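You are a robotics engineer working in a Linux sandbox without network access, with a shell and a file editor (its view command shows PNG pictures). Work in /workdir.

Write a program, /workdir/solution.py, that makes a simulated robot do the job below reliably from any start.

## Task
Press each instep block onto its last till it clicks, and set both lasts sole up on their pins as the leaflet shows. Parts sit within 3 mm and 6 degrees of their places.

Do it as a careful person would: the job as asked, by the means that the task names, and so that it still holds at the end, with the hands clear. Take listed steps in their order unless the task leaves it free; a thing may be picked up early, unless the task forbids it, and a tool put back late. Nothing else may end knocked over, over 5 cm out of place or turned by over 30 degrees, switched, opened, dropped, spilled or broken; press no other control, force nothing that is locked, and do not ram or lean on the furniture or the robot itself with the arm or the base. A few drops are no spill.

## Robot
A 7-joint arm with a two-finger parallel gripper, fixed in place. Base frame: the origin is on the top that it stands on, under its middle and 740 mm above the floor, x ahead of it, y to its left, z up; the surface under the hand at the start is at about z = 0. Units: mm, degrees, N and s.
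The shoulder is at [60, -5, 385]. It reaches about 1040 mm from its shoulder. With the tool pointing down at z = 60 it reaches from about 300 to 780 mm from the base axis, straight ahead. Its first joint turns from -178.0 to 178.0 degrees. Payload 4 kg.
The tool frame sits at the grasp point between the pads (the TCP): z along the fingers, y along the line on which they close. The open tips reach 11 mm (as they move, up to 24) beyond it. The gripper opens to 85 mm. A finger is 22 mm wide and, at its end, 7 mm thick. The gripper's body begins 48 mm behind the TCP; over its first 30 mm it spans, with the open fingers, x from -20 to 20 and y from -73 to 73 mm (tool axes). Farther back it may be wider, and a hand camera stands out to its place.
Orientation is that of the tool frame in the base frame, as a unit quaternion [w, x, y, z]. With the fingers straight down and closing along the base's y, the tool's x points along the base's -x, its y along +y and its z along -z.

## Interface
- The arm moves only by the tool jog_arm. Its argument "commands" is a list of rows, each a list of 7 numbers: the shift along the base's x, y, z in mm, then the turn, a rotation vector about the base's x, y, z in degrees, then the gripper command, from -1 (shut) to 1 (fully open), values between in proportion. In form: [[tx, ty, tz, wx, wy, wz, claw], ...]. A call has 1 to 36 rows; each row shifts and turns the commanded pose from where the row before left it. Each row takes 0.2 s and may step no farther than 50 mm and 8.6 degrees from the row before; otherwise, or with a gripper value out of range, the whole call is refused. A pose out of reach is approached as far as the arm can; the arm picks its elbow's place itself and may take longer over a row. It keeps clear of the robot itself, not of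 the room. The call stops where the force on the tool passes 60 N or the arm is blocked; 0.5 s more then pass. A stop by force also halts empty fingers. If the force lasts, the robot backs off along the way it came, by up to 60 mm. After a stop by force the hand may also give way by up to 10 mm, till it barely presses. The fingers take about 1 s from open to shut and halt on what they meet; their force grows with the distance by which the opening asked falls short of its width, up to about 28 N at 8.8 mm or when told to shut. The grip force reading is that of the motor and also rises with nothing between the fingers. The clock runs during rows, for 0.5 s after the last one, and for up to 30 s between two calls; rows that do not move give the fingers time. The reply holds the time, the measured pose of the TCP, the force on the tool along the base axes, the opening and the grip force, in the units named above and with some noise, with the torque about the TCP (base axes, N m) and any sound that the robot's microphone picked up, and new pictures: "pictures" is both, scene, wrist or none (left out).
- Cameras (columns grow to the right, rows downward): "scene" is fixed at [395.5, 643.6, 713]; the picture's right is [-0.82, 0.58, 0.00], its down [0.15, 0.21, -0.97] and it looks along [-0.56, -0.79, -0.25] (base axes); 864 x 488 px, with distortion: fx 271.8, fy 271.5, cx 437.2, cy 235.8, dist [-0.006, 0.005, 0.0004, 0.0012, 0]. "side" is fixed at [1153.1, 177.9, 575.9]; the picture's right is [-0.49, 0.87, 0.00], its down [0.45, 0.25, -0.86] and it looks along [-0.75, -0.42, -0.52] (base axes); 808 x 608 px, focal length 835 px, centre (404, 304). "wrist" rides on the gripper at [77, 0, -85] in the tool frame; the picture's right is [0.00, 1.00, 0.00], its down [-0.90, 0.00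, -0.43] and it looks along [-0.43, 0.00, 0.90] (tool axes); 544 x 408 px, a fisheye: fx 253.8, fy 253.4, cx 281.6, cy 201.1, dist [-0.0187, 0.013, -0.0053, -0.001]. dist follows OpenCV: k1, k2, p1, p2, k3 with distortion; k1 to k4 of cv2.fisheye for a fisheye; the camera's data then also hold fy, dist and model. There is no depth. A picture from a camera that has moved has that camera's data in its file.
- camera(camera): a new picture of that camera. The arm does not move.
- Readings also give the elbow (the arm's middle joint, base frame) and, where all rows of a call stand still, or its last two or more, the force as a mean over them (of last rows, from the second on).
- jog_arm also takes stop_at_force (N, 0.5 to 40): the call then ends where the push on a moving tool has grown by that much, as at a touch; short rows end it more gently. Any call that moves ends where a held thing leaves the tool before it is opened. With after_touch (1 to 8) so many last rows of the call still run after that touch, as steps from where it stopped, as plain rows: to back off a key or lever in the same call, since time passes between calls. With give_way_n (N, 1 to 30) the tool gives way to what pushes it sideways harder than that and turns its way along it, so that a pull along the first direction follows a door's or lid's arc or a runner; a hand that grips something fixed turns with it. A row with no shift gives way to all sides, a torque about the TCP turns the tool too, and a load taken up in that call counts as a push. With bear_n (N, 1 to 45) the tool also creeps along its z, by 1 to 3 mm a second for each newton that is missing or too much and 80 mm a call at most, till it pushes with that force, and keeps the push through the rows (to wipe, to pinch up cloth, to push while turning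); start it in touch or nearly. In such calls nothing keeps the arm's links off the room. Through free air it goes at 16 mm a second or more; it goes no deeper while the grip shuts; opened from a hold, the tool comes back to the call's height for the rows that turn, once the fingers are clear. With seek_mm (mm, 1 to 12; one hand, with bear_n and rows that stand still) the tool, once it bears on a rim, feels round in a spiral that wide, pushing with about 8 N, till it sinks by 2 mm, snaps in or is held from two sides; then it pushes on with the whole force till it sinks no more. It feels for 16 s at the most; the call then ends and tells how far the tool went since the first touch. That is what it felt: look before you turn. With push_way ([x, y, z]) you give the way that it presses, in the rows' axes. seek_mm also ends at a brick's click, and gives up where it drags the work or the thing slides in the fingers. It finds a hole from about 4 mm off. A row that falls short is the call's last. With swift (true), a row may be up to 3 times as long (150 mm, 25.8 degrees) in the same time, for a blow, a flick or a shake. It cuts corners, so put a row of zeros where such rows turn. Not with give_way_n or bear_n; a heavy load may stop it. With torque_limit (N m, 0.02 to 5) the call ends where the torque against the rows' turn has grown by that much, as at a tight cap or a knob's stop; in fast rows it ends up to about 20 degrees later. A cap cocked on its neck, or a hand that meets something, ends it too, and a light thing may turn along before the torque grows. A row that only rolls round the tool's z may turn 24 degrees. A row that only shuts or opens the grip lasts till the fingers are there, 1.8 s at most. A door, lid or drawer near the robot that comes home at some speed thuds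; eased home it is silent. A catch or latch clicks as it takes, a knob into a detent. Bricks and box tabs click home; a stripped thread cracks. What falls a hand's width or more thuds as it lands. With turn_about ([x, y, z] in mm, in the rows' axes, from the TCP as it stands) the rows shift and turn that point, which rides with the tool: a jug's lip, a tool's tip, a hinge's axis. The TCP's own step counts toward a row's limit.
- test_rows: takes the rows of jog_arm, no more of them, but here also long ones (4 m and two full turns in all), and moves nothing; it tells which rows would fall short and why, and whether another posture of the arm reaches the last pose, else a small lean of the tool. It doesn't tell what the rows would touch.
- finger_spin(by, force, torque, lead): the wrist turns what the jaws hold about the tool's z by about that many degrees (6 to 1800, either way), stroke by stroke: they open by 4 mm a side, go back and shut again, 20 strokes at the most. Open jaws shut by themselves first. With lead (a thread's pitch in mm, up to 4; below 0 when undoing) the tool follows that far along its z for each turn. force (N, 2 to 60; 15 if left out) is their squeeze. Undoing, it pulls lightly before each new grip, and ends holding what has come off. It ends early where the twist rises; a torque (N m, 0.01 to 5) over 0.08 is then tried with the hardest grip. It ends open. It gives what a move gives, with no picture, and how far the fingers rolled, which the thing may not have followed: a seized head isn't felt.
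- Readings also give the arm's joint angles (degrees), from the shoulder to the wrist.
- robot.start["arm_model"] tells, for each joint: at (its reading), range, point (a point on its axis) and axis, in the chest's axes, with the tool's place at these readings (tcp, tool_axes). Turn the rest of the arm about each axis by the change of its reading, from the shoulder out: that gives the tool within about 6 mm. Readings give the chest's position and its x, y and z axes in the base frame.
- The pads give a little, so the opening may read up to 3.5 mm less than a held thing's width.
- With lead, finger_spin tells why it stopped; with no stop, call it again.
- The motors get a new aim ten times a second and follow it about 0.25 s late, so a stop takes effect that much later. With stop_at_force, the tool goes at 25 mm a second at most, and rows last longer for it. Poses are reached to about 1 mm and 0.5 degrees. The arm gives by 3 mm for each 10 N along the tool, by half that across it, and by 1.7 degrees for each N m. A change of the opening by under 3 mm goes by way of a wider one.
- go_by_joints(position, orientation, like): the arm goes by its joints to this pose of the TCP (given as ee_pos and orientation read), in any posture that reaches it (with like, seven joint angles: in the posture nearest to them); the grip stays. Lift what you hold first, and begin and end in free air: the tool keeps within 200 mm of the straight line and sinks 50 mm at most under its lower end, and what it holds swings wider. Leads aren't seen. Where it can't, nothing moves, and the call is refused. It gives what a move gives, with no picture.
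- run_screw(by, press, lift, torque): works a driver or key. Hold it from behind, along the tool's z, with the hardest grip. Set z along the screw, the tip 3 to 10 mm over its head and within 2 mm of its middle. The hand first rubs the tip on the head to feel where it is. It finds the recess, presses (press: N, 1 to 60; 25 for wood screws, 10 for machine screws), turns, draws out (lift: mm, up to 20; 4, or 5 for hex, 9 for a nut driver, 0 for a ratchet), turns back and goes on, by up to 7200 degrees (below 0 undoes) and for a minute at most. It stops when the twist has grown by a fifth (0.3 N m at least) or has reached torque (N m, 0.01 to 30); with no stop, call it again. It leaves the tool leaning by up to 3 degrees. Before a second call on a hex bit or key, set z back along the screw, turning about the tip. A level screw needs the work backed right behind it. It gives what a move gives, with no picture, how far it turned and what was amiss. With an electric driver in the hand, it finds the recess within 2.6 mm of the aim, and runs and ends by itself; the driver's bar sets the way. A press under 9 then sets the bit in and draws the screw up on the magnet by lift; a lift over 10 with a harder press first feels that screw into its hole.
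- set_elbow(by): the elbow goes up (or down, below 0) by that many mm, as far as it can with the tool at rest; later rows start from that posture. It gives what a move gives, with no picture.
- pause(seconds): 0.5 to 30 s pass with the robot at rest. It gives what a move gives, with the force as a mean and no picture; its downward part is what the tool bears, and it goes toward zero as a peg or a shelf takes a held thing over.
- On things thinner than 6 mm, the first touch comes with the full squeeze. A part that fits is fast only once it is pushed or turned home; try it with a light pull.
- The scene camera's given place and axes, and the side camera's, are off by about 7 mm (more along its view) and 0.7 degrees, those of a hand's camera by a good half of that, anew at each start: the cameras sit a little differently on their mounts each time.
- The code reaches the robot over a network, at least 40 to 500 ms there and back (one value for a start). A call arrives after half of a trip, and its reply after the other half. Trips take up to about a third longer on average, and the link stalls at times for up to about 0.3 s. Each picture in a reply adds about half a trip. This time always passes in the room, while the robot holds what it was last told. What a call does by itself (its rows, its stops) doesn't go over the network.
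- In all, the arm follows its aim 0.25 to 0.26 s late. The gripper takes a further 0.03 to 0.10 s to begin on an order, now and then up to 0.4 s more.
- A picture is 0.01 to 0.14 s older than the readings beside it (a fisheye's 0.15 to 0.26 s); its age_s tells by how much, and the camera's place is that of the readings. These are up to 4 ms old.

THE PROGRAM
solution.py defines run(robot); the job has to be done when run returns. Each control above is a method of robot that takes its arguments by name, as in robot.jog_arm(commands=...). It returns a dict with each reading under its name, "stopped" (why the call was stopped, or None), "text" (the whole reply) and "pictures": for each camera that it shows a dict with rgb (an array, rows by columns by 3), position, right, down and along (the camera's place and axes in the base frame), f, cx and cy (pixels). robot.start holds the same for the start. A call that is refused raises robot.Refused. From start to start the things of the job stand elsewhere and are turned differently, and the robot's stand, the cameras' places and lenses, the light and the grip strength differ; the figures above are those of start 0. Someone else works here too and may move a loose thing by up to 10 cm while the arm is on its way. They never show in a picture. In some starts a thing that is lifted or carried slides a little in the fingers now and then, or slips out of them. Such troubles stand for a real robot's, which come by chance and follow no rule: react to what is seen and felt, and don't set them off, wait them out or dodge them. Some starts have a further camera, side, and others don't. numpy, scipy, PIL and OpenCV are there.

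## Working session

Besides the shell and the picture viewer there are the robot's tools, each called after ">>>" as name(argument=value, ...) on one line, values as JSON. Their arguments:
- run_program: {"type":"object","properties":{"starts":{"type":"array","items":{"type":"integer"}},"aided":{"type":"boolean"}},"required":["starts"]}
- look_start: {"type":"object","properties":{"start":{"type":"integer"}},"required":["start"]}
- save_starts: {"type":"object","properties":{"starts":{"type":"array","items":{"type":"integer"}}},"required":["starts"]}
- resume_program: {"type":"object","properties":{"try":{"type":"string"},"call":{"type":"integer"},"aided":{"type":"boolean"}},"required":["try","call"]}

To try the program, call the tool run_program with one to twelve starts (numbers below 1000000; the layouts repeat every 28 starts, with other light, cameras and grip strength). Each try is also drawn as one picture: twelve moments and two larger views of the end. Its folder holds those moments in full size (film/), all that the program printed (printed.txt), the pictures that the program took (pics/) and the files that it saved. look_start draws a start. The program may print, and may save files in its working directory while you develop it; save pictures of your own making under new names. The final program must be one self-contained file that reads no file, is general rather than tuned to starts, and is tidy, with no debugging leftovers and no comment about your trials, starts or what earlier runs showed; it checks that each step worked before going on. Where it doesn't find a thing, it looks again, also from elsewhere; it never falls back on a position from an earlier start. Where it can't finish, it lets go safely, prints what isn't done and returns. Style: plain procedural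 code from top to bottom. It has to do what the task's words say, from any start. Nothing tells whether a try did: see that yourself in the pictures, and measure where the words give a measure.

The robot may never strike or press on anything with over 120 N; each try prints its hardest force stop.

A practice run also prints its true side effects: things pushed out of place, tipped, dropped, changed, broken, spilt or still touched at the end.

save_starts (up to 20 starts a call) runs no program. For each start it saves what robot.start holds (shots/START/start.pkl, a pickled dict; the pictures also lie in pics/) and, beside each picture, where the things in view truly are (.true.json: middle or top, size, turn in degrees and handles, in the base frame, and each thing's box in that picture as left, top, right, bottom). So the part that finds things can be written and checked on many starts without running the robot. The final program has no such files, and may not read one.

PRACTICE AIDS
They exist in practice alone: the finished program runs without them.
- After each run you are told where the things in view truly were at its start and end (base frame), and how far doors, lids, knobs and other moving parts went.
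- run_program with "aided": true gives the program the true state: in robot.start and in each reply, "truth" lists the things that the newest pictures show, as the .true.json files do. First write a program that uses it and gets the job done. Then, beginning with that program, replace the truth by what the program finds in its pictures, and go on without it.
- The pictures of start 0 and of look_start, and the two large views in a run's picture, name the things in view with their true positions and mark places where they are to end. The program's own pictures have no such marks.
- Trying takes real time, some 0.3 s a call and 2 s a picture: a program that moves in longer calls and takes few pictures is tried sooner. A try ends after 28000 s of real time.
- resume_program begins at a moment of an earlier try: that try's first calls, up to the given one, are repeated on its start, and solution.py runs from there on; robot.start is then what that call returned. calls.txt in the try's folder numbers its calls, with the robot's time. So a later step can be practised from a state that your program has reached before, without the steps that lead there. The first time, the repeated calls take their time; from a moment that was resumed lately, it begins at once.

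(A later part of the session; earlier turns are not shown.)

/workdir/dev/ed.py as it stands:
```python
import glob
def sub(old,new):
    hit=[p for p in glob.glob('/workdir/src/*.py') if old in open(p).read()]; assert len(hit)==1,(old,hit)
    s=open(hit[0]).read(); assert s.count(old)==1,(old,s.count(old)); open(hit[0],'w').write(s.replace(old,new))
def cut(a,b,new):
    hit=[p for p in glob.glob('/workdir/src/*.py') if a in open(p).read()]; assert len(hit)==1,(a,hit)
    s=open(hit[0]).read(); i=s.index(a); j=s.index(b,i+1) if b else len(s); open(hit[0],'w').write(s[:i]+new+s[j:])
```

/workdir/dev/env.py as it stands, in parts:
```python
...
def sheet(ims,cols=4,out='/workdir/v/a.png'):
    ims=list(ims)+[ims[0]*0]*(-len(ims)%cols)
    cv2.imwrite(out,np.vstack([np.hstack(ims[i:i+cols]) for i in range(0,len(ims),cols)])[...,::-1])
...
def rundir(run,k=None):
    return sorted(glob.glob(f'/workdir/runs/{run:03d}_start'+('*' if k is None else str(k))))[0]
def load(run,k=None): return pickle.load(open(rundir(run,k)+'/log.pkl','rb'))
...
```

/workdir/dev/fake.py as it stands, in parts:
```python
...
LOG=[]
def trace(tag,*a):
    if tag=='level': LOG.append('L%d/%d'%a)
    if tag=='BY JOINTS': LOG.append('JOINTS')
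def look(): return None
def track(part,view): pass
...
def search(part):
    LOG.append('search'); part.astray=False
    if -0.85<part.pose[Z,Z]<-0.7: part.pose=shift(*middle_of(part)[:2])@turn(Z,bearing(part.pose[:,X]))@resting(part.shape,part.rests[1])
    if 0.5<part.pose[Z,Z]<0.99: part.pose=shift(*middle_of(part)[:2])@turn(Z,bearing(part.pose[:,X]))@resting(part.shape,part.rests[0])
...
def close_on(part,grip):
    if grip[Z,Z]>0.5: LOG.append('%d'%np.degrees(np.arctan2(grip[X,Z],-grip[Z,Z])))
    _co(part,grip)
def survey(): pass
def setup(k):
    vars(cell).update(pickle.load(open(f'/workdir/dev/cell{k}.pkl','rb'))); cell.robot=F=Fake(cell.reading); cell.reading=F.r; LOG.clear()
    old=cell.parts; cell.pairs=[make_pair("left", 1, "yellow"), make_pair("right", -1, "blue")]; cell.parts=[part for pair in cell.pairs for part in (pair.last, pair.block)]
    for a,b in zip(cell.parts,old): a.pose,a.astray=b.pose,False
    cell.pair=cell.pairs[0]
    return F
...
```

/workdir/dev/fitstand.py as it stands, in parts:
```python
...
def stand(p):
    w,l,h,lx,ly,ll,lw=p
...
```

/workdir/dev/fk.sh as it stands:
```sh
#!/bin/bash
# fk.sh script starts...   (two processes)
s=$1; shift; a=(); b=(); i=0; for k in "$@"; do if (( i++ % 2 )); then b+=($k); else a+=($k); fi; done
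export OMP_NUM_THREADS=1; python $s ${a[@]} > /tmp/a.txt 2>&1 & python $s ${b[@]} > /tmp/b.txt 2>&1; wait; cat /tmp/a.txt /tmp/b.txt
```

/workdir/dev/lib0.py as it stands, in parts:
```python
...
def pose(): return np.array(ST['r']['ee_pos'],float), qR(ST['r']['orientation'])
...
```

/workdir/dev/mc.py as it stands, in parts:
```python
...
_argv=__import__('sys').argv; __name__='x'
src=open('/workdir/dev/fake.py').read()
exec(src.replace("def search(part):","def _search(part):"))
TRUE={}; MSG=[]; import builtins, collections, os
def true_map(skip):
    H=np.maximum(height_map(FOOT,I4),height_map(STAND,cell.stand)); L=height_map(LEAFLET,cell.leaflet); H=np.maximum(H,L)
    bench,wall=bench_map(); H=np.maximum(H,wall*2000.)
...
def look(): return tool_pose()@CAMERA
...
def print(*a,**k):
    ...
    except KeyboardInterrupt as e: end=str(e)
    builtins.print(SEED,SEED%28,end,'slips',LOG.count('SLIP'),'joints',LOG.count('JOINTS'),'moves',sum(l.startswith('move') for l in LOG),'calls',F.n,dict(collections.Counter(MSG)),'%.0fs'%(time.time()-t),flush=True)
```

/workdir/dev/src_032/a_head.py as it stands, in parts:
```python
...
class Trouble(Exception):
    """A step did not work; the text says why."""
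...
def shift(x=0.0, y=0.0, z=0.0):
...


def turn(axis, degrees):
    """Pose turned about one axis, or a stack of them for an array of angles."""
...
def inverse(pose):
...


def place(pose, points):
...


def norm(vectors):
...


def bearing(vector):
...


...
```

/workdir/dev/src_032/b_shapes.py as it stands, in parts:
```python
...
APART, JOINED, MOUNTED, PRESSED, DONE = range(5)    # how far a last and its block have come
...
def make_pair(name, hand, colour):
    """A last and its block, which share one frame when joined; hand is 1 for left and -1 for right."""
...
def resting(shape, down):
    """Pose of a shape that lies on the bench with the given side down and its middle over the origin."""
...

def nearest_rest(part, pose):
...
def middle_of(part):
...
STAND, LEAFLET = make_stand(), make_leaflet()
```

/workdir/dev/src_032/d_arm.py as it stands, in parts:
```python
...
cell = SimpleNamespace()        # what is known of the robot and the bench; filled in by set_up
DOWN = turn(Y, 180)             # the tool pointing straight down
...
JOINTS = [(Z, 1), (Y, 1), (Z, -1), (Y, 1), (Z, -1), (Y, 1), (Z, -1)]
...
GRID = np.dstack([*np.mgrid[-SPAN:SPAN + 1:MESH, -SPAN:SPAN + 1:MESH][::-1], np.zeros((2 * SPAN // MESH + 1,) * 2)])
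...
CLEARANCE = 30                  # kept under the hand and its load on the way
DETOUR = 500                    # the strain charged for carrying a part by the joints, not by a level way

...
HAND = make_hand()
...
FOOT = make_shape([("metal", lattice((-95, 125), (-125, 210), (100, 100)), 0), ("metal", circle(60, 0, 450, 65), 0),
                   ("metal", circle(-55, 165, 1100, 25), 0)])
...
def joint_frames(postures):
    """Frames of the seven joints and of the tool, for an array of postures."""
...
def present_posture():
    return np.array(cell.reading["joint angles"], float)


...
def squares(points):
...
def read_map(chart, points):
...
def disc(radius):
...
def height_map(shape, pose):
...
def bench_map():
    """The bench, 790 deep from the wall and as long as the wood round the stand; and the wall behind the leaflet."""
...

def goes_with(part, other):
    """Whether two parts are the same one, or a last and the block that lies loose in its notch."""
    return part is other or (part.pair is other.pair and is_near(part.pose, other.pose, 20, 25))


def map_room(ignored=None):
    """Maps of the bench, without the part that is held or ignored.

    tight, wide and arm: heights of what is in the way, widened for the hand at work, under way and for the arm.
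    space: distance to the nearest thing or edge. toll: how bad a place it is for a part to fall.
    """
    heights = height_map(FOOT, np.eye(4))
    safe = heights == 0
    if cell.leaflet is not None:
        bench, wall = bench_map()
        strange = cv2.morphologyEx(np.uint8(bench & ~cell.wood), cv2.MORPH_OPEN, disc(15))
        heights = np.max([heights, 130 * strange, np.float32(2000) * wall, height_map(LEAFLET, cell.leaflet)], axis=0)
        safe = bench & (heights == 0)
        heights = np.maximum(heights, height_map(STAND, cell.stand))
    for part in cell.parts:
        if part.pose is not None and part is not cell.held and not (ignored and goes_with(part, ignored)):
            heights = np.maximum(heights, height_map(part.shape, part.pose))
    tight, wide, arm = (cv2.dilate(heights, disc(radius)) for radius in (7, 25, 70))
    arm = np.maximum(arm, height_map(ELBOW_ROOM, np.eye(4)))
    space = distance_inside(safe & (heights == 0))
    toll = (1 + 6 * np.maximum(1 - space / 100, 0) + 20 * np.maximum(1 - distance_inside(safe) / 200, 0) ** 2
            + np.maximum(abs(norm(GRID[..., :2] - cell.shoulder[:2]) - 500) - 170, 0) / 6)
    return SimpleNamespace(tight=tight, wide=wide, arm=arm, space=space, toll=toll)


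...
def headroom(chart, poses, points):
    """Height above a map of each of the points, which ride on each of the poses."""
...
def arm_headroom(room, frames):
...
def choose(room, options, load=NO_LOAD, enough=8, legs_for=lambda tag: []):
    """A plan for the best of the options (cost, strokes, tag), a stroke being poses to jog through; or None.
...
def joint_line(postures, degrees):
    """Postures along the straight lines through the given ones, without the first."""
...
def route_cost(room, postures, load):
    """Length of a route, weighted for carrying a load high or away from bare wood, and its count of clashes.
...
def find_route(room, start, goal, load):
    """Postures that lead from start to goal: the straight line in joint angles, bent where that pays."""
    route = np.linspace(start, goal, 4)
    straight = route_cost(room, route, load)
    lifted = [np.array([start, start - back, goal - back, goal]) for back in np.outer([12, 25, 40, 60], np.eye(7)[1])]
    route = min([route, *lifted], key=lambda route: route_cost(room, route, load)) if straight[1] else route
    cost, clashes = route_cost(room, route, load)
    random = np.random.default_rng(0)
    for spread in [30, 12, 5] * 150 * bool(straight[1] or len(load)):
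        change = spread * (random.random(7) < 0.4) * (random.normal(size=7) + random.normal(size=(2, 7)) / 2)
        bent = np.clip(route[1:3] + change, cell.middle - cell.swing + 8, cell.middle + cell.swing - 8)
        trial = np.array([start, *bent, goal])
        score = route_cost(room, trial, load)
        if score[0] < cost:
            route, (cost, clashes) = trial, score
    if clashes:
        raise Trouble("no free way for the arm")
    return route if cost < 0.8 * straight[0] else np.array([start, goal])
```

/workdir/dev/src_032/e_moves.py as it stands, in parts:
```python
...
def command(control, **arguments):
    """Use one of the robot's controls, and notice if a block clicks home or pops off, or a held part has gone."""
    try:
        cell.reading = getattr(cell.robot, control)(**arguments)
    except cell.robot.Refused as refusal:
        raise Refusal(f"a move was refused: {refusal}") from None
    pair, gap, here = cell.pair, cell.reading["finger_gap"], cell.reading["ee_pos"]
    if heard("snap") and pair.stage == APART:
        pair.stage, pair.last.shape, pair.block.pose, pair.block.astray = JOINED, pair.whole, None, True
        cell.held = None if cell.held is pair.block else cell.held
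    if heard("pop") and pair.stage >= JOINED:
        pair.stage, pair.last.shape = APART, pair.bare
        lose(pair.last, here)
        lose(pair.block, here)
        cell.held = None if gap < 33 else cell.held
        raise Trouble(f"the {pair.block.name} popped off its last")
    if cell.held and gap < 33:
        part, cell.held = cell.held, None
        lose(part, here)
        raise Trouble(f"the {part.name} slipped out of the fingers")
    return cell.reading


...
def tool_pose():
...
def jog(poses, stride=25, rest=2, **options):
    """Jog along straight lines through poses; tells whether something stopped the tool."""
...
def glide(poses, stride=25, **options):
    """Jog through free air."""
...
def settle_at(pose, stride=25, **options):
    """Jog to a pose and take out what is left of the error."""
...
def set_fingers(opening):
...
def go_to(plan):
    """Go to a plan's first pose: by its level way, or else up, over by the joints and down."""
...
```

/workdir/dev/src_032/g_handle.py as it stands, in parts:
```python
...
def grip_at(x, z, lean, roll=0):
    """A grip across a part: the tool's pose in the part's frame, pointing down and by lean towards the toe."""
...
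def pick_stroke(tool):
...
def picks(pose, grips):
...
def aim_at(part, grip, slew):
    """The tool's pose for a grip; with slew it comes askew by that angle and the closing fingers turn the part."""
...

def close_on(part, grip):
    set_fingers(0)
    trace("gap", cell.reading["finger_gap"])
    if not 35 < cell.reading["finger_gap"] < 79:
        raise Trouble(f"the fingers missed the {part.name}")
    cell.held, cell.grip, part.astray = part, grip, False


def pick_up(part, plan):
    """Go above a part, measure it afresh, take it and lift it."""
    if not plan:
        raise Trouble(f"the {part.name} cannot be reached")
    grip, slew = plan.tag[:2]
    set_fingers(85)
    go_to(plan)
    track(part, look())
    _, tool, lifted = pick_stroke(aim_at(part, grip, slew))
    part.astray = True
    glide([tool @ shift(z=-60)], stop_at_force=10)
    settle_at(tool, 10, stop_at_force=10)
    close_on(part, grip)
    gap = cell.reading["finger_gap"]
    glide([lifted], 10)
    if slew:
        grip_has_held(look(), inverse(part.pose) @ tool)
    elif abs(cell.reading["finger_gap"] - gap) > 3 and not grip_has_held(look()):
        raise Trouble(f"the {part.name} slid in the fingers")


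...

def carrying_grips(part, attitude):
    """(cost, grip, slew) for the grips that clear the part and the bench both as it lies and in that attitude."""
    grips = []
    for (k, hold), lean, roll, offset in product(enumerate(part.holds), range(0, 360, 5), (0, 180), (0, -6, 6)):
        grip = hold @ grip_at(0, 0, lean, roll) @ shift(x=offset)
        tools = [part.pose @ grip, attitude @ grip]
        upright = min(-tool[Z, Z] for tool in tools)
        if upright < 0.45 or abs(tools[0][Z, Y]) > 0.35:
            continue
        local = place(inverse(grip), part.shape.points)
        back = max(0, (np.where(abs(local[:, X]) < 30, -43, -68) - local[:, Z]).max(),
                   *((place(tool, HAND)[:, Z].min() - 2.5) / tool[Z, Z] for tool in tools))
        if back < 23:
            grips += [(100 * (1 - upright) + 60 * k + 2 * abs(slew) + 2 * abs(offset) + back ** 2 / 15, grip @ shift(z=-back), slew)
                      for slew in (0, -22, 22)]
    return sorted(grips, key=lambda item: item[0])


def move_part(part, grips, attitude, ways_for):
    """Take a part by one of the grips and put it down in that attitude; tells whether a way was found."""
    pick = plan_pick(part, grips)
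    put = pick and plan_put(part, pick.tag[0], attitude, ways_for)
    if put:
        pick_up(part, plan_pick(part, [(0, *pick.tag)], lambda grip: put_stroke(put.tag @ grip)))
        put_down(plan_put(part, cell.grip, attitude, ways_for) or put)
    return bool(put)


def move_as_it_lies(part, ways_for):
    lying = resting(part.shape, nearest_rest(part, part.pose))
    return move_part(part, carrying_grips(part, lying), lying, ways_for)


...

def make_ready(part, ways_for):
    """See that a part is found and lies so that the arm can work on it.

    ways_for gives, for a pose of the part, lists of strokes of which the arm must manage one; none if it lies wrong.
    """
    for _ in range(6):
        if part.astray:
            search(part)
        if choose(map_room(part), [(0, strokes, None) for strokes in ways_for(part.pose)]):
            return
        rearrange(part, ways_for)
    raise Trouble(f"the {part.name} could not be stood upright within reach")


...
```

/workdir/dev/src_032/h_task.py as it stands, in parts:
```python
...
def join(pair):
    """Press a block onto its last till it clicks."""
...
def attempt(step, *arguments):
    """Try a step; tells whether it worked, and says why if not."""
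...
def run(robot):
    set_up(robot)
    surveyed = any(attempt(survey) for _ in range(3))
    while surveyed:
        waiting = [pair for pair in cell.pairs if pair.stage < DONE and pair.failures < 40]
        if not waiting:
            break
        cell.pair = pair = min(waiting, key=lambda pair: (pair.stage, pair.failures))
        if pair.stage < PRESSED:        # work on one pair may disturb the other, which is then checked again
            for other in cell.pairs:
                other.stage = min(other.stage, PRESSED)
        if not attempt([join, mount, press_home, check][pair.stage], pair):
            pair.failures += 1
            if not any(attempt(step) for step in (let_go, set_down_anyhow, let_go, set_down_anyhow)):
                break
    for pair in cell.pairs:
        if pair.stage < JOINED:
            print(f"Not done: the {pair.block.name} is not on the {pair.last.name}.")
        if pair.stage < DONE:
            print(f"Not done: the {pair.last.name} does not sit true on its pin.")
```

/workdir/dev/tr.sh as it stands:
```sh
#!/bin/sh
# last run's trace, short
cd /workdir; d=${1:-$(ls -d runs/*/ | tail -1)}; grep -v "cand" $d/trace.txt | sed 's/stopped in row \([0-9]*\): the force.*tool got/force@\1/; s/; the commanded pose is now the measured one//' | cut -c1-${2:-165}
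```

>>> resume_program(try="runs/031_start18", call=125, aided=true)

```text
start 18: the program ran to its end; ended at 3426 s after 1227 calls; force stops 0; side effects: none; picture: runs/032_start18/film.png
truly, at the start (base frame, mm): left last middle [602.0, 193.0, 34.0], turned -84.0 degrees; right last middle [355.0, -115.0, 34.0], turned -115.0 degrees; yellow instep block middle [205.0, -216.0, 16.0], turned -54.0 degrees; blue instep block middle [664.0, 341.0, 16.0], turned 29.0 degrees; last leaflet middle [605.0, -196.0, 133.0], turned -133.0 degrees
truly, at the end (base frame, mm): left last middle [446.0, 289.0, 34.0], turned -89.0 degrees; right last middle [356.0, -115.0, 34.0], turned -115.0 degrees; yellow instep block middle [453.0, 291.0, 53.0], turned -89.0 degrees; blue instep block middle [361.0, -119.0, 53.0], turned -115.0 degrees; last leaflet middle [605.0, -196.0, 133.0], turned -133.0 degrees
pin
check: the right last is not seen on its pin
check: the left last is not seen on its pin
check: the right last is not seen on its pin
check: the left last is not seen on its pin
check: the right last is not seen on its pin
check: the left last is not seen on its pin
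check: the right last is not seen on its pin
check: the left last is not seen on its pin
check: the right last is not seen on its pin
check: the left last is not seen on its pin
check: the right last is not seen on its pin
check: the left last is not seen on its pin
check: the right last is not seen on its pin
check: the left last is not seen on its pin
check: the right last is not seen on its pin
check: the left last is not seen on its pin
check: the right last is not seen on its pin
check: the left last is not seen on its pin
check: the right last is not seen on its pin
check: the left last is not seen on its pin
check: the right last is not seen on its pin
check: the left last is not seen on its pin
check: the right last is not seen on its pin
check: the left last is not seen on its pin
check: the right last is not seen on its pin
check: the left last is not seen on its pin
check: the right last is not seen on its pin
check: the left last is not seen on its pin
check: the right last is not seen on its pin
check: the left last is not seen on its pin
check: the right last is not seen on its pin
check: the left last is not seen on its pin
check: the right last is not seen on its pin
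check: the left last is not seen on its pin
check: the right last is not seen on its pin
check: the left last is not seen on its pin
check: the right last is not seen on its pin
check: the left last is not seen on its pin
check: the right last is not seen on its pin
check: the left last is not seen on its pin
check: the right last is not seen on its pin
check: the left last is not seen on its pin
check: the right last is not seen on its pin
check: the left last is not seen on its pin
check: the right last is not seen on its pin
check: the left last is not seen on its pin
check: the right last is not seen on its pin
check: the left last is not seen on its pin
check: the right last is not seen on its pin
check: the left last is not seen on its pin
check: the right last is not seen on its pin
check: the left last is not seen on its pin
check: the right last is not seen on its pin
check: the left last is not seen on its pin
Not done: the left last does not sit true on its pin.
calls 1227 pics 362 cpu 619 sim 3426.1
```

```bash
cd /workdir; sh dev/tr.sh runs/032_start18 170 | head -30; grep -v "^check" runs/032_start18/printed.txt | head; cat /tmp/mc0.txt | cut -c1-250; rm runs/032_start18/log.pkl
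```

```text
    0 STEP survey
    0 STEP join yellow
    7 block yellow 0 2546 0.49
   19 track left last 0.80 [559. 197.  35.] err [-0.5  0.3  0.3] yaw 0.3 tilt 0.0/0
   24 gap 57.7
   25 level 10 128.66
   26 -- jog_arm None ['heard: thud'] 57.7
   27 grip left last 0.85 [450. 288.  69.] err [-0.3  0.  -0.5] yaw 0.2 tilt 0.3/0 [-0.1   1.17  0.24 -0.14 -0.1   0.32] 1 True
   30 -- jog_arm force@5 [] 57.7
   30 touch 0.06
   37 track yellow block 0.00 [593. 194.  55.] err [-212.2 -241.2   38.7] yaw 15.8 tilt 15.4/0
join: the yellow block is no longer where it was
   37 STEP let_go
   38 STEP join yellow
   50 track yellow block 1.00 [805. 435.  16.] err [-0.2  0.6 -0.2] yaw 0.0 tilt 0.0/0
   53 gap 37.1
join: the yellow block slipped out of the fingers
   54 STEP let_go
   56 STEP join yellow
   66 track yellow block 1.00 [829. 415.  16.] err [-0.3  0.  -0.2] yaw -0.1 tilt 0.0/0
   69 gap 36.7
join: the yellow block slipped out of the fingers
   70 STEP let_go
   72 STEP join yellow
   82 track yellow block 1.00 [858. 401.  16.] err [-0.1  0.8 -0.2] yaw 0.4 tilt 0.0/0
   85 gap 0.0
join: the fingers missed the yellow block
   85 STEP let_go
   87 STEP join yellow
   96 track yellow block 0.95 [808. 327.  16.] err [ 0.4  0.3 -0.2] yaw -0.5 tilt 0.0/0
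join: the yellow block is no longer where it was
join: the yellow block slipped out of the fingers
join: the yellow block slipped out of the fingers
join: the fingers missed the yellow block
join: the yellow block slipped out of the fingers
join: the yellow block slipped out of the fingers
join: the yellow block slipped out of the fingers
Not done: the left last does not sit true on its pin.
calls 1227 pics 362 cpu 619 sim 3426.1
0 0 STUCK [('left last', [23.0, -556.0, 27.0], np.float64(-0.2))] slips 15 joints 1 moves 16 calls 481 {'mount: the left last cannot be moved to a better place': 5} 103s
1 1 ok slips 12 joints 0 moves 10 calls 393 {} 96s
2 2 ok slips 4 joints 0 moves 2 calls 231 {} 58s
3 3 ok slips 8 joints 0 moves 11 calls 348 {} 76s
4 4 STUCK [] slips 11 joints 0 moves 8 calls 343 {'mount: no free way for the arm': 5} 111s
5 5 ok slips 25 joints 0 moves 16 calls 678 {} 209s
6 6 ok slips 10 joints 0 moves 10 calls 354 {} 106s
7 7 ok slips 5 joints 0 moves 5 calls 222 {} 52s
8 8 ok slips 7 joints 0 moves 6 calls 310 {} 72s
9 9 STUCK [('right last', [114.0, -532.0, 28.0], np.float64(-0.2))] slips 10 joints 0 moves 12 calls 354 {'mount: the right last cannot be moved to a better place': 5} 102s
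10 10 ok slips 5 joints 0 moves 5 calls 244 {} 69s
11 11 ok slips 18 joints 2 moves 13 calls 530 {} 153s
12 12 STUCK [('right last', [540.0, 78.0, 24.0], np.float64(-0.9))] slips 5 joints 0 moves 6 calls 189 {'mount: the right last cannot be moved to a better place': 5} 47s
13 13 STUCK [('right last', [528.0, -16.0, 35.0], np.float64(1.0))] slips 5 joints 0 moves 11 calls 227 {'mount: the right last cannot be moved to a better place': 5} 43s
14 14 ok slips 24 joints 16 moves 20 calls 755 {'mount: no room to turn the right last over': 2} 646s
15 15 ok slips 12 joints 0 moves 12 calls 453 {} 140s
16 16 ok slips 10 joints 0 moves 10 calls 367 {} 75s
17 17 ok slips 10 joints 1 moves 5 calls 274 {} 80s
18 18 ok slips 12 joints 0 moves 8 calls 332 {} 69s
19 19 ok slips 5 joints 0 moves 5 calls 231 {} 57s
20 20 ok slips 18 joints 0 moves 15 calls 492 {'mount: the pin of the left last cannot be reached': 1} 199s
21 21 ok slips 28 joints 0 moves 22 calls 808 {} 343s
22 22 ok slips 6 joints 0 moves 4 calls 220 {} 39s
23 23 STUCK [('right last', [393.0, 288.0, 35.0], np.float64(1.0))] slips 8 joints 0 moves 10 calls 284 {'mount: the right last cannot be moved to a better place': 5} 99s
24 24 ok slips 23 joints 0 moves 18 calls 733 {} 194s
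25 25 ok slips 13 joints 0 moves 13 calls 377 {} 76s
26 26 STUCK [('right last', [598.0, -237.0, 35.0], np.float64(1.0))] slips 6 joints 1 moves 11 calls 237 {'mount: the right last cannot be moved to a better place': 5} 64s
27 27 ok slips 14 joints 1 moves 10 calls 434 {} 193s
28 0 ok slips 15 joints 1 moves 8 calls 378 {} 143s
29 1 STUCK [('blue block', [448.0, -89.0, 3.0], np.float64(-0.9))] slips 13 joints 0 moves 17 calls 346 {'join: the blue block cannot be moved to a better place': 5} 83s
30 2 ok slips 2 joints 0 moves 3 calls 153 {} 39s
31 3 ok slips 6 joints 0 moves 9 calls 266 {} 57s
```

```bash
cd /workdir; sh dev/tr.sh runs/032_start18 170 | sed -n 28,75p; cat > dev/mcv.py <<'E'
import sys; A=sys.argv[1:]; sys.argv=['x']
exec(open('/workdir/dev/mc.py').read())
def mcload(seed):
    F=setup(seed%28); C,T=pickle.load(open(f'/workdir/dev/mc/{seed}.pkl','rb')); vars(cell).update(C); TRUE.clear(); TRUE.update(T)
    old=cell.parts; oldp=cell.pairs; cur=[p is cell.pair for p in oldp].index(True)
    cell.pairs=[make_pair("left", 1, "yellow"), make_pair("right", -1, "blue")]; cell.parts=[part for pair in cell.pairs for part in (pair.last, pair.block)]
    for a,b in zip(cell.parts,old):
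        a.pose,a.astray=b.pose,b.astray
        if b is cell.held: cell.held=a
    for a,b in zip(cell.pairs,oldp): a.stage=b.stage; a.last.shape=a.whole if a.stage>=JOINED else a.bare
    cell.pair=cell.pairs[cur]; F.q=np.array(cell.reading['joint angles']); return F
def topview(txt,half=520):
    H=np.zeros(GRID.shape,np.uint8); bench,wall=bench_map(); H[bench]=(120,85,60); H[wall]=(60,70,60)
    H[cv2.morphologyEx(np.uint8(bench&~cell.wood),cv2.MORPH_OPEN,disc(15))>0]=(150,0,150)
    for s,p,c in ((FOOT,I4,(20,20,20)),(LEAFLET,cell.leaflet,(230,230,230)),(STAND,cell.stand,(100,120,140))): h=height_map(s,p); H[h>0]=c; H[(h>20)&(h<90)&(s is STAND)]=(255,255,255)
    for p in cell.parts:
        P=TRUE.get(p.name,p.pose)
        if P is not None: h=height_map(p.shape,P); H[h>0]=np.outer(.4+.6*h[h>0]/h.max(),{'green':(0,230,0),'yellow':(255,230,0),'blue':(40,90,255)}[p.colour])
    c=squares(cell.stand[:3,3]*.8); n=half//5; im=cv2.resize(np.ascontiguousarray(H[c[1]-n:c[1]+n,c[0]-n:c[0]+n][::-1]),(420,420),interpolation=cv2.INTER_NEAREST)
    cv2.putText(im,txt,(3,18),0,.6,(255,255,0),2); return im
if A and A[0]=='show':
    ims=[]
    for s in map(int,A[1:]): mcload(s); ims.append(topview(str(s)))
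    sheet(ims,3)
E
ls dev/mc; python dev/mcv.py show $(ls dev/mc | sed 's/.pkl//' | head -9)
```

```text
   85 STEP let_go
   87 STEP join yellow
   96 track yellow block 0.95 [808. 327.  16.] err [ 0.4  0.3 -0.2] yaw -0.5 tilt 0.0/0
   99 gap 49.8
  101 grip yellow block 0.81 [807. 328.  47.] err [-0.1  0.2  0. ] yaw -1.4 tilt 2.7/2 [ 1.36  0.38  1.76  2.17 -0.18 18.88] 2 True
  101 level 11 61.12
  102 -- jog_arm stopped in row 14: the held thing left the tool [] 0.2
join: the yellow block slipped out of the fingers
  102 STEP let_go
  104 STEP join yellow
  117 track yellow block 1.00 [674. 271.  16.] err [-1.   0.3 -0.2] yaw -0.2 tilt 0.0/0
  121 gap 48.0
  122 -- jog_arm stopped in row 6: the held thing left the tool [] 0.1
join: the yellow block slipped out of the fingers
  122 STEP let_go
  124 STEP join yellow
  133 track yellow block 1.00 [669. 267.  16.] err [-0.1  0.7 -0.2] yaw -0.2 tilt 0.0/0
  136 gap 47.9
  137 -- jog_arm stopped in row 6: the held thing left the tool [] 0.0
join: the yellow block slipped out of the fingers
  137 STEP let_go
  139 STEP join yellow
  148 track yellow block 0.98 [683. 265.  16.] err [-0.5  0.2 -0.2] yaw -0.2 tilt 0.0/0
  152 gap 48.0
  153 level 17 129.3
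  155 grip yellow block 0.94 [416. 290. 123.] err [0.1 0.2 0.5] yaw -0.7 tilt 1.2/2 [-0.58  0.47  0.8   1.44  0.35 -0.29] 1 True
  155 track left last 0.98 [449. 290.  35.] err [-0.9 -0.1  0.3] yaw 0.3 tilt 0.0/0
  159 seat False 1.3 [-2.0, -2.1, 9.6]
  160 level 6 130.34
  162 grip yellow block 0.91 [414. 291. 125.] err [ 0.1 -0.3  0.5] yaw -0.2 tilt 4.3/4 [ 1.52  0.05 -0.68  0.27  4.41  0.06] 1 True
  162 track left last 1.00 [446. 289.  35.] err [-1.   0.4  0.3] yaw 0.3 tilt 0.0/0
  168 -- jog_arm None ['heard: snap'] 47.3
  168 seat True 0.28 [-1.7, -2.0, 10.2]
  171 track left last 0.84 [446. 290.  35.] err [-0.   0.6  0.3] yaw -0.4 tilt 0.0/0
  171 block yellow 1 5313 0.98
  171 STEP mount blue
  171 STEP mount yellow
  171 STEP check blue
  178 check right last 0.03 [402. -40.  86.] err [46.1 75.  52. ] yaw -57.1 tilt 176.7/0 -37.19 [  4.76 -10.63  -0.75  -0.74   0.05   0.01]
  180 check right last 0.02 [401. -41.  86.] err [44.5 74.5 51.9] yaw -56.6 tilt 176.2/0 -36.62 [  2.67 -11.54  -0.79  -0.19   0.06   0.01]
  184 check right last 0.02 [385. -38.  86.] err [28.8 77.2 52.2] yaw -65.6 tilt 176.2/0 -45.66 [-4.1  -8.1  -0.55 -0.22 -0.29 -0.02]
  189 check right last 0.02 [402. -41.  86.] err [45.7 74.1 51.9] yaw -58.6 tilt 176.2/0 -38.68 [  5.96 -11.57  -0.88  -0.25   0.17   0.01]
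check: the right last is not seen on its pin
  189 STEP let_go
  190 STEP mount blue
  190 STEP check yellow
  195 check left last 0.03 [515.  72.  86.] err [  68.5 -217.    52.7] yaw -37.4 tilt 175.8/0 8.55 [-5.92 -6.98 -0.01  0.58 -0.24 -0.04]
  197 check left last 0.06 [481.  65.  87.] err [  34.9 -223.7   53.2] yaw -96.6 tilt 164.4/0 -50.65 [14.46  2.8  -0.67 11.54  1.47  0.44]
0.pkl
12.pkl
13.pkl
23.pkl
26.pkl
29.pkl
4.pkl
9.pkl
```

View /workdir/v/a.png

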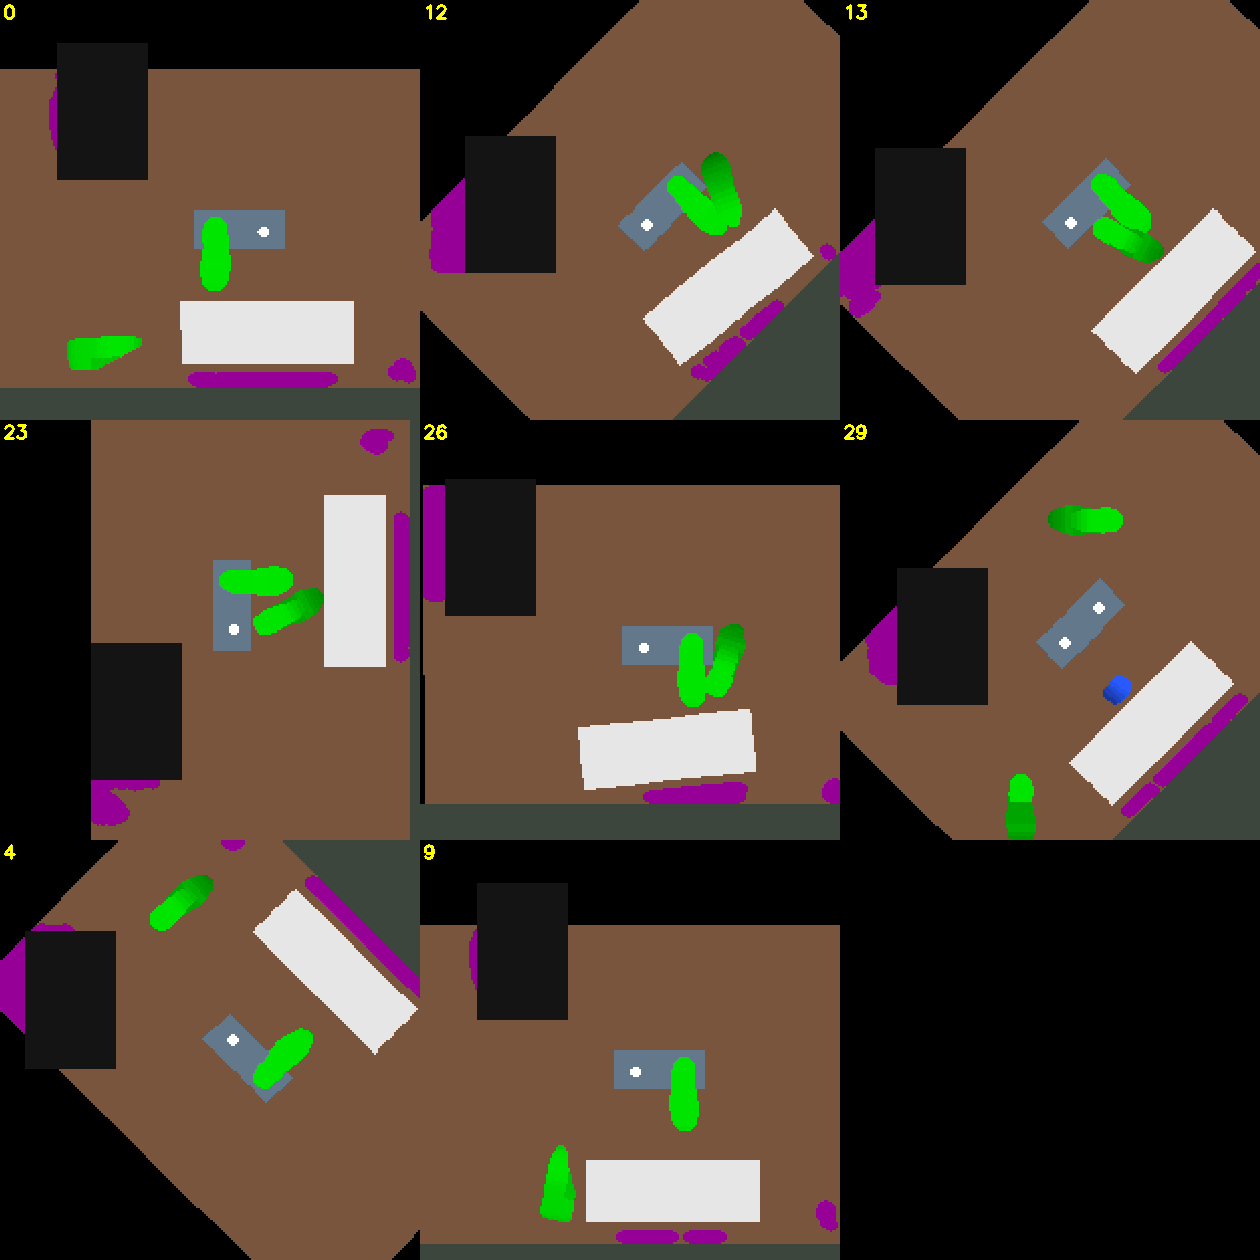

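```bash
cd /workdir; cat > /tmp/q.py <<'E'
exec(open('/workdir/dev/env.py').read())
S,_=pickle.load(open(rundir(32,18)+'/states.pkl','rb'))
for c in (54,70,100):
    g=S[c]['grip']; print(c,g[:3,3].round(),'y',g[:3,1].round(2),'z',g[:3,2].round(2))
import re
for d in sorted(glob.glob('/workdir/runs/03[01]_start*')):
    S,_=pickle.load(open(d+'/states.pkl','rb')); L=open(d+'/trace.txt').read().splitlines()
    for j,l in enumerate(L):
        m=re.match(r' *(\d+) gap ([\d.]+)',l)
        if m and int(m[1])+1 in S:
            s=S[int(m[1])+1]
            if s['held'] and 'block' in s['held'] and abs(s['grip'][0,1])>.5: print(d[-12:],m[1],m[2],s['grip'][:3,3].round(),s['grip'][:3,2].round(2),L[j+1][:60],'|',L[j+2][:100])
E
python /tmp/q.py; cat > /tmp/q2.py <<'E'
import sys; sys.argv=['x']
exec(open('/workdir/dev/mcv.py').read())
P=0; R=np.random.default_rng(0); F=mcload(4); print=builtins.print
print(present_posture().round(),tool_pose()[:3,3].round(),cell.pair.colour,cell.pair.stage,cell.held)
_fr=find_route
def find_route(room,a,b,load):
    try: return _fr(room,a,b,load)
    except Trouble:
        print('FAIL',a.round(),b.round(),len(load),joint_frames(b)[7,:3,3].round())
        fr=joint_frames(joint_line([a,b],6)); print((headroom(room.wide,fr[:,7],np.r_[HAND,load])<15).sum(1),(arm_headroom(room,fr)<-10).sum(1)); raise
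attempt(mount,cell.pair)
E
python /tmp/q2.py; cat /tmp/mc0.txt | tail -n +33 | cut -c1-220
```

```text
54 [ 6. -9. 61.] y [-1.  0.  0.] z [ 0.    0.42 -0.91]
70 [  6. -11.  61.] y [1. 0. 0.] z [ 0.    0.5  -0.87]
100 [-11.   0.  61.] y [0. 1. 0.] z [ 0.42  0.   -0.91]
/030_start14 100 49.8 [ 6. -3. 60.] [ 0.    0.17 -0.98]   102 grip blue block 0.28 [496. 500.  45.] err [-10.6  -4.9 |   102 level 27 135.41
/030_start14 143 57.6 [ 6. -2. 59.] [ 0.    0.09 -1.  ]   144 level 28 121.81 |   147 grip blue block 0.91 [ 20. 425.  50.] err [ 0.5  0.2 -0.1] yaw 1.1 tilt 0.7/0 [-0.51 -0.05  0.
s/030_start8 128 57.2 [ 6.  7. 61.] [-0.   -0.34 -0.94]   129 level 16 59.12 |   131 grip blue block 0.93 [652. -70.  50.] err [-0.7 -0.  -0.7] yaw -0.1 tilt 1.8/1 [-0.03 -0.27  1
[ 29.  47.  14.  92. 141. -78. -26.] [365. 286. 210.] yellow 1 None
FAIL [ 29.  47.  14.  92. 141. -78. -26.] [ 15.  72. -65.  89.  48.  83. 130.] 0 [308. 300. 113.]
[  0   0   0   1   8  29  55  80 107 121 135 137 142 141 140 126 115  95  63  39  39  50  46  16   1   0   0] [0 0 0 0 0 0 0 0 0 0 0 0 0 0 0 0 0 0 0 0 0 0 0 0 0 0 0]
mount: no free way for the arm
32 4 ok slips 40 joints 0 moves 26 calls 883 {'Not done: the right last does not sit true on its pin.': 1} 303s
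33 5 ok slips 7 joints 0 moves 4 calls 270 {} 102s
34 6 FELL OFF at [395. 126.] slips 6 joints 0 moves 5 calls 206 {} 75s
35 7 ok slips 10 joints 1 moves 9 calls 330 {} 91s
36 8 ok slips 44 joints 2 moves 26 calls 1020 {'Not done: the right last does not sit true on its pin.': 1} 419s
```

```bash
cd /workdir; pkill -f dev/mc.py; cat > /tmp/e.py <<'E'
exec(open('/workdir/dev/ed.py').read())
sub('''    lifted = [np.array([start, start - back, goal - back, goal]) for back in np.outer([12, 25, 40, 60], np.eye(7)[1])]
    route = min([route, *lifted], key=lambda route: route_cost(room, route, load)) if straight[1] else route
    cost, clashes = route_cost(room, route, load)
    random = np.random.default_rng(0)
    for spread in [30, 12, 5] * 150 * bool(straight[1] or len(load)):
        change = spread * (random.random(7) < 0.4) * (random.normal(size=7) + random.normal(size=(2, 7)) / 2)
        bent = np.clip(route[1:3] + change, cell.middle - cell.swing + 8, cell.middle + cell.swing - 8)
        trial = np.array([start, *bent, goal])
        score = route_cost(room, trial, load)
''','''    drawn_in = [through(np.array([start, goal]) + [0, -back, 0, bend, 0, 0, 0])
                for back, bend in product((12, 25, 40, 60), (0, 20, 40))]
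    route = min([route, *drawn_in], key=lambda route: route_cost(room, route, load)) if straight[1] else route
    cost, clashes = route_cost(room, route, load)
    for spread in [30, 12, 5] * 150 * bool(straight[1] or len(load)):
        change = RANDOM.normal(size=7) + RANDOM.normal(size=(2, 7)) / 2
        trial = through(route[1:3] + spread * (RANDOM.random(7) < 0.4) * change)
        score = route_cost(room, trial, load)
''')
sub('''bent where that pays."""
    route = np.linspace''','''bent where that pays."""
    def through(postures):
        return np.array([start, *np.clip(postures, cell.middle - cell.swing + 8, cell.middle + cell.swing - 8), goal])

    route = np.linspace''')
sub('''DETOUR = 500 ''','''RANDOM = np.random.default_rng(0)
DETOUR = 500 ''')
sub('pair.failures < 40','pair.failures < 60')
sub('''    pair, gap, here = cell.pair, cell.reading["finger_gap"], cell.reading["ee_pos"]
''','''    pair = cell.held.pair if cell.held else cell.pair
    gap, here = cell.reading["finger_gap"], cell.reading["ee_pos"]
''')
sub('''    cell.held, cell.grip, part.astray = part, grip, False
''','''    cell.held, cell.grip, part.astray = part, grip, False
    part.pair.stage = min(part.pair.stage, JOINED)
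''')
cut('def goes_with(part, other):','def map_room','''def gap_between(part, other):
    """How far apart two parts are, seen from above."""
    first, second = (place(item.pose, item.shape.points[::2])[:, :2] for item in (part, other))
    return norm(first[:, None] - second).min()


def lies_on(part, other):
    """Whether a block lies loose on top of a last."""
    return (part is part.pair.block and other is other.pair.last and middle_of(part)[Z] > 36
            and gap_between(part, other) < 12)


''')
sub('''not (ignored and goes_with(part, ignored)):''','''not (ignored and lies_on(ignored, part)):''')
sub('''        if part.pose is not None and part is not cell.held and not''','''        if part.pose is not None and part is not cell.held and part is not ignored and not''')
sub('''without the part that is held or ignored.''','''without a part that is held, or one that is ignored and what it lies on.''')
sub('''            search(part)
    make_ready(last''','''            search(part)
    if lies_on(block, last):
        move_as_it_lies(block)
    make_ready(last''')
cut('def carrying_grips(part, attitude):','def move_part','''def stand_off(local, *tools):
    """How far the tool must stay back to clear the bench, and a part whose points are given in its frame."""
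    return max(0, (np.where(abs(local[:, X]) < 30, -43, -68) - local[:, Z]).max(),
               *((place(tool, HAND)[:, Z].min() - 2.5) / tool[Z, Z] for tool in tools))


def carrying_grips(part, attitude):
    """(cost, grip, slew) for the grips that clear the part and the bench both as it lies and in that attitude."""
    grips, holds = [], part.holds[:1] if part.pose[Z, Z] > 0.9 else part.holds
    for (k, hold), lean, roll, offset in product(enumerate(holds), range(0, 360, 5), (0, 180), (0, -6, 6)):
        grip = hold @ grip_at(0, 0, lean, roll) @ shift(x=offset)
        tools = [part.pose @ grip, attitude @ grip]
        upright = min(-tool[Z, Z] for tool in tools)
        if upright < 0.45 or abs(tools[0][Z, Y]) > 0.35:
            continue
        back = stand_off(place(inverse(grip), part.shape.points), *tools)
        if back < 23:
            cost = 100 * (1 - upright) + 60 * k + 2 * abs(offset) + back ** 2 / 15
            grips += [(cost + 2 * abs(slew), grip @ shift(z=-back), slew) for slew in (0, -22, 22)]
    return sorted(grips, key=lambda item: item[0])


def pinches(room, part):
    """(cost, tool pose) for the pinches across a part, anywhere along it and also aslant, that the room allows."""
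    points = place(part.pose, part.shape.points)
    across = min(((part.pose @ hold)[:3, Y] for hold in part.holds), key=lambda axis: round(abs(axis[Z])))
    spots = [place(part.pose, part.shape.middle)]
    spots += [] if part is part.pair.block else list(place(part.pose, part.shape.middles[[2, 4, 13, 15]]))
    for spot, slew, roll, lean, tip in product(spots, (0, -20, 20, -40, 40), (90, -90), range(-60, 61, 15), (0, -18, 18)):
        tool = shift(*spot) @ turn(Z, bearing(across) + slew + roll) @ DOWN @ turn(X, tip) @ turn(Y, lean)
        local = place(inverse(tool), points)
        back, between = stand_off(local, tool), local[abs(local[:, X]) < 14, Y]
        if back < 23 and len(between) and np.ptp(between) < 77:
            tool = tool @ shift(0, (between.min() + between.max()) / 2, -back)
            if headroom(room.tight, np.array(pick_stroke(tool)), HAND).min() > -1:
                yield abs(lean) / 2 + abs(slew) + 2 * abs(tip) + back + norm(spot - spots[0]) / 4, tool


def slides(room, part):
    """(cost, shift) for the ways in which a part can slide to a better place without running into anything."""
    points = place(part.pose, part.shape.points[::3])
    for yaw, length in product(range(0, 360, 20), (50, 100, 150)):
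        way = length * turn(Z, yaw)[:3, X]
        swept = points + np.linspace(0, 1, 8)[:, None, None] * way
        touching, toll = (read_map(room.space, swept) < 8).sum(axis=1), read_map(room.toll, swept).mean(axis=1)
        if touching.max() == touching[0] and toll[-1] < toll[0]:
            yield 15 * toll[-1], shift(*way)


def drag(part):
    """Pinch a part that cannot be lifted where it lies, and draw it over the bench; tells whether a way was found."""
    room = map_room(part)
    options = [(first + second, [[*pick_stroke(tool)[:2], slide @ tool, slide @ tool @ shift(z=-80)]], (tool, slide))
               for (first, tool), (second, slide) in product(pinches(room, part), slides(room, part))]
    plan = choose(room, options)
    if plan:
        tool, slide = plan.tag
        trace("drag", part.name, tool[:3, 2], slide[:2, 3])
        reach_for(part, plan, inverse(part.pose) @ tool, 0)
        set_fingers(0)
        part.pose = slide @ part.pose
        jog([slide @ tool_pose()], 10, stop_at_force=15)
        release()
    return bool(plan)


''')
cut('def pick_up(part, plan):','    close_on(part, grip)\n    gap =','''def reach_for(part, plan, grip, slew):
    """Go above a part, measure it afresh and bring the open fingers round it; gives the tool's pose."""
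    set_fingers(85)
    go_to(plan)
    track(part, look())
    tool, part.astray = aim_at(part, grip, slew), True
    glide([tool @ shift(z=-60)], stop_at_force=10)
    settle_at(tool, 10, stop_at_force=10)
    return tool


def pick_up(part, plan):
    if not plan:
        raise Trouble(f"the {part.name} cannot be reached")
    grip, slew = plan.tag[:2]
    tool = reach_for(part, plan, grip, slew)
''')
sub('''    glide([lifted], 10)
    if slew:''','''    glide(pick_stroke(tool)[2:], 10)
    if slew:''')
cut('def move_as_it_lies(part, ways_for):','def make_ready','''def move_as_it_lies(part, ways_for=lambda pose: []):
    lying = resting(part.shape, nearest_rest(part, part.pose))
    return move_part(part, carrying_grips(part, lying), lying, ways_for)


def rearrange(part, ways_for):
    """Turn a part nearer to upright if need be, or bring it to a handier place, or move a neighbour out of its way."""
    down, turning_grips = nearest_rest(part, part.pose), []
    for release in [] if ways_for(resting(part.shape, down)) else part.releases:
        attitude = resting(part.shape, release)
        grips = carrying_grips(part, attitude) if release[Z] < down[Z] - 0.1 else []
        trace("turn", part.name, down, release, len(grips))
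        if move_part(part, grips, attitude, ways_for):
            return
        turning_grips += [grip for _, grip, _ in grips[:2]]
    if move_as_it_lies(part, lambda pose: ways_for(pose) or picks(pose, turning_grips)) or drag(part):
        return
    others = [other for other in cell.parts if other is not part and other.pose is not None]
    for other in sorted(others, key=lambda other: gap_between(part, other)):
        if other.astray and gap_between(part, other) < 80:
            search(other)
        if gap_between(part, other) < 80 and move_as_it_lies(other):
            return
    part.astray = True
    raise Trouble(f"the {part.name} cannot be moved to a better place")


''')
E
python /tmp/e.py; cat > /tmp/e.py <<'E'
s=open('/workdir/dev/fake.py').read()
s=s.replace("    if tag=='BY JOINTS'","    if tag=='drag': LOG.append('DRAG')\n    if tag=='BY JOINTS'")
s=s.replace("def survey(): pass","_mv=move_as_it_lies\ndef move_as_it_lies(part,*a):\n    m=part.pair.stage>=MOUNTED; r=_mv(part,*a)\n    if m and r: LOG.append('UNMOUNT')\n    return r\ndef survey(): pass")
open('/workdir/dev/fake.py','w').write(s)
s=open('/workdir/dev/mc.py').read()
s=s.replace("'moves',","'drag',LOG.count('DRAG'),'unm',LOG.count('UNMOUNT'),'moves',")
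open('/workdir/dev/mc.py','w').write(s)
E
python /tmp/e.py; cat > dev/mcr.py <<'E'
import sys; SEEDS=list(map(int,sys.argv[1:])); sys.argv=['x']
exec(open('/workdir/dev/mcv.py').read())
for SEED in SEEDS:
    P=0; R=np.random.default_rng(0); F=mcload(SEED); MSG.clear(); t=time.time(); s=SEED; SEED=-1; end='ok'
    try: run(F)
    except KeyboardInterrupt as e: end=str(e)
    builtins.print(s,end,' '.join(LOG),dict(collections.Counter(MSG)),'%.0fs'%(time.time()-t),flush=True)
E
python - <<'E'
exec(open('/workdir/dev/env.py').read())
p=make_pair('l',1,'yellow'); print(p.bare.middles[:20].round())
E
bash dev/fk.sh dev/mcr.py 0 4 9 12 13 23 26 29
```

```text
[[-88.  -1.  31.]
 [-83.  -0.  32.]
 [-75.  -0.  32.]
 [-63.  -0.  32.]
 [-47.   0.  32.]
 [-30.   1.  45.]
 [-30.   1.  24.]
 [-19.   1.  24.]
 [-10.   1.  23.]
 [  2.   1.  22.]
 [ 16.   1.  21.]
 [ 28.   0.  20.]
 [ 42.  -1.  18.]
 [ 54.  -1.  16.]
 [ 65.  -2.  15.]
 [ 74.  -2.  14.]
 [ 83.  -3.  14.]
 [ 89.  -3.  12.]
 [-34.  -0.  69.]
 [ 25.  -0.   0.]]
0 ok search move left r557 DRAG search move left r413 L23/88 search L26/109 -153 L37/209 {} 13s
9 ok search move right r534 DRAG search move right r488 L17/88 search L26/109 -153 L34/167 {} 16s
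13 ok search move right r468 DRAG search L39/181 -153 L32/178 {} 10s
26 ok search move right r588 DRAG search L26/148 -153 L33/167 {} 8s
4 ok L29/109 -153 L33/167 {} 6s
12 ok search move right r486 DRAG search -162 L30/202 {} 4s
23 ok search move right r439 170 L17/155 UNMOUNT L34/123 -153 L35/167 search -171 L17/167 {} 10s
29 STUCK [('blue block', [448.0, -89.0, 3.0], np.float64(-0.9))] search move blue br398 search move blue br398 search move blue br398 search move blue br398 search move blue br398 {'join: the blue block cannot be moved to a better place': 5} 8s
```

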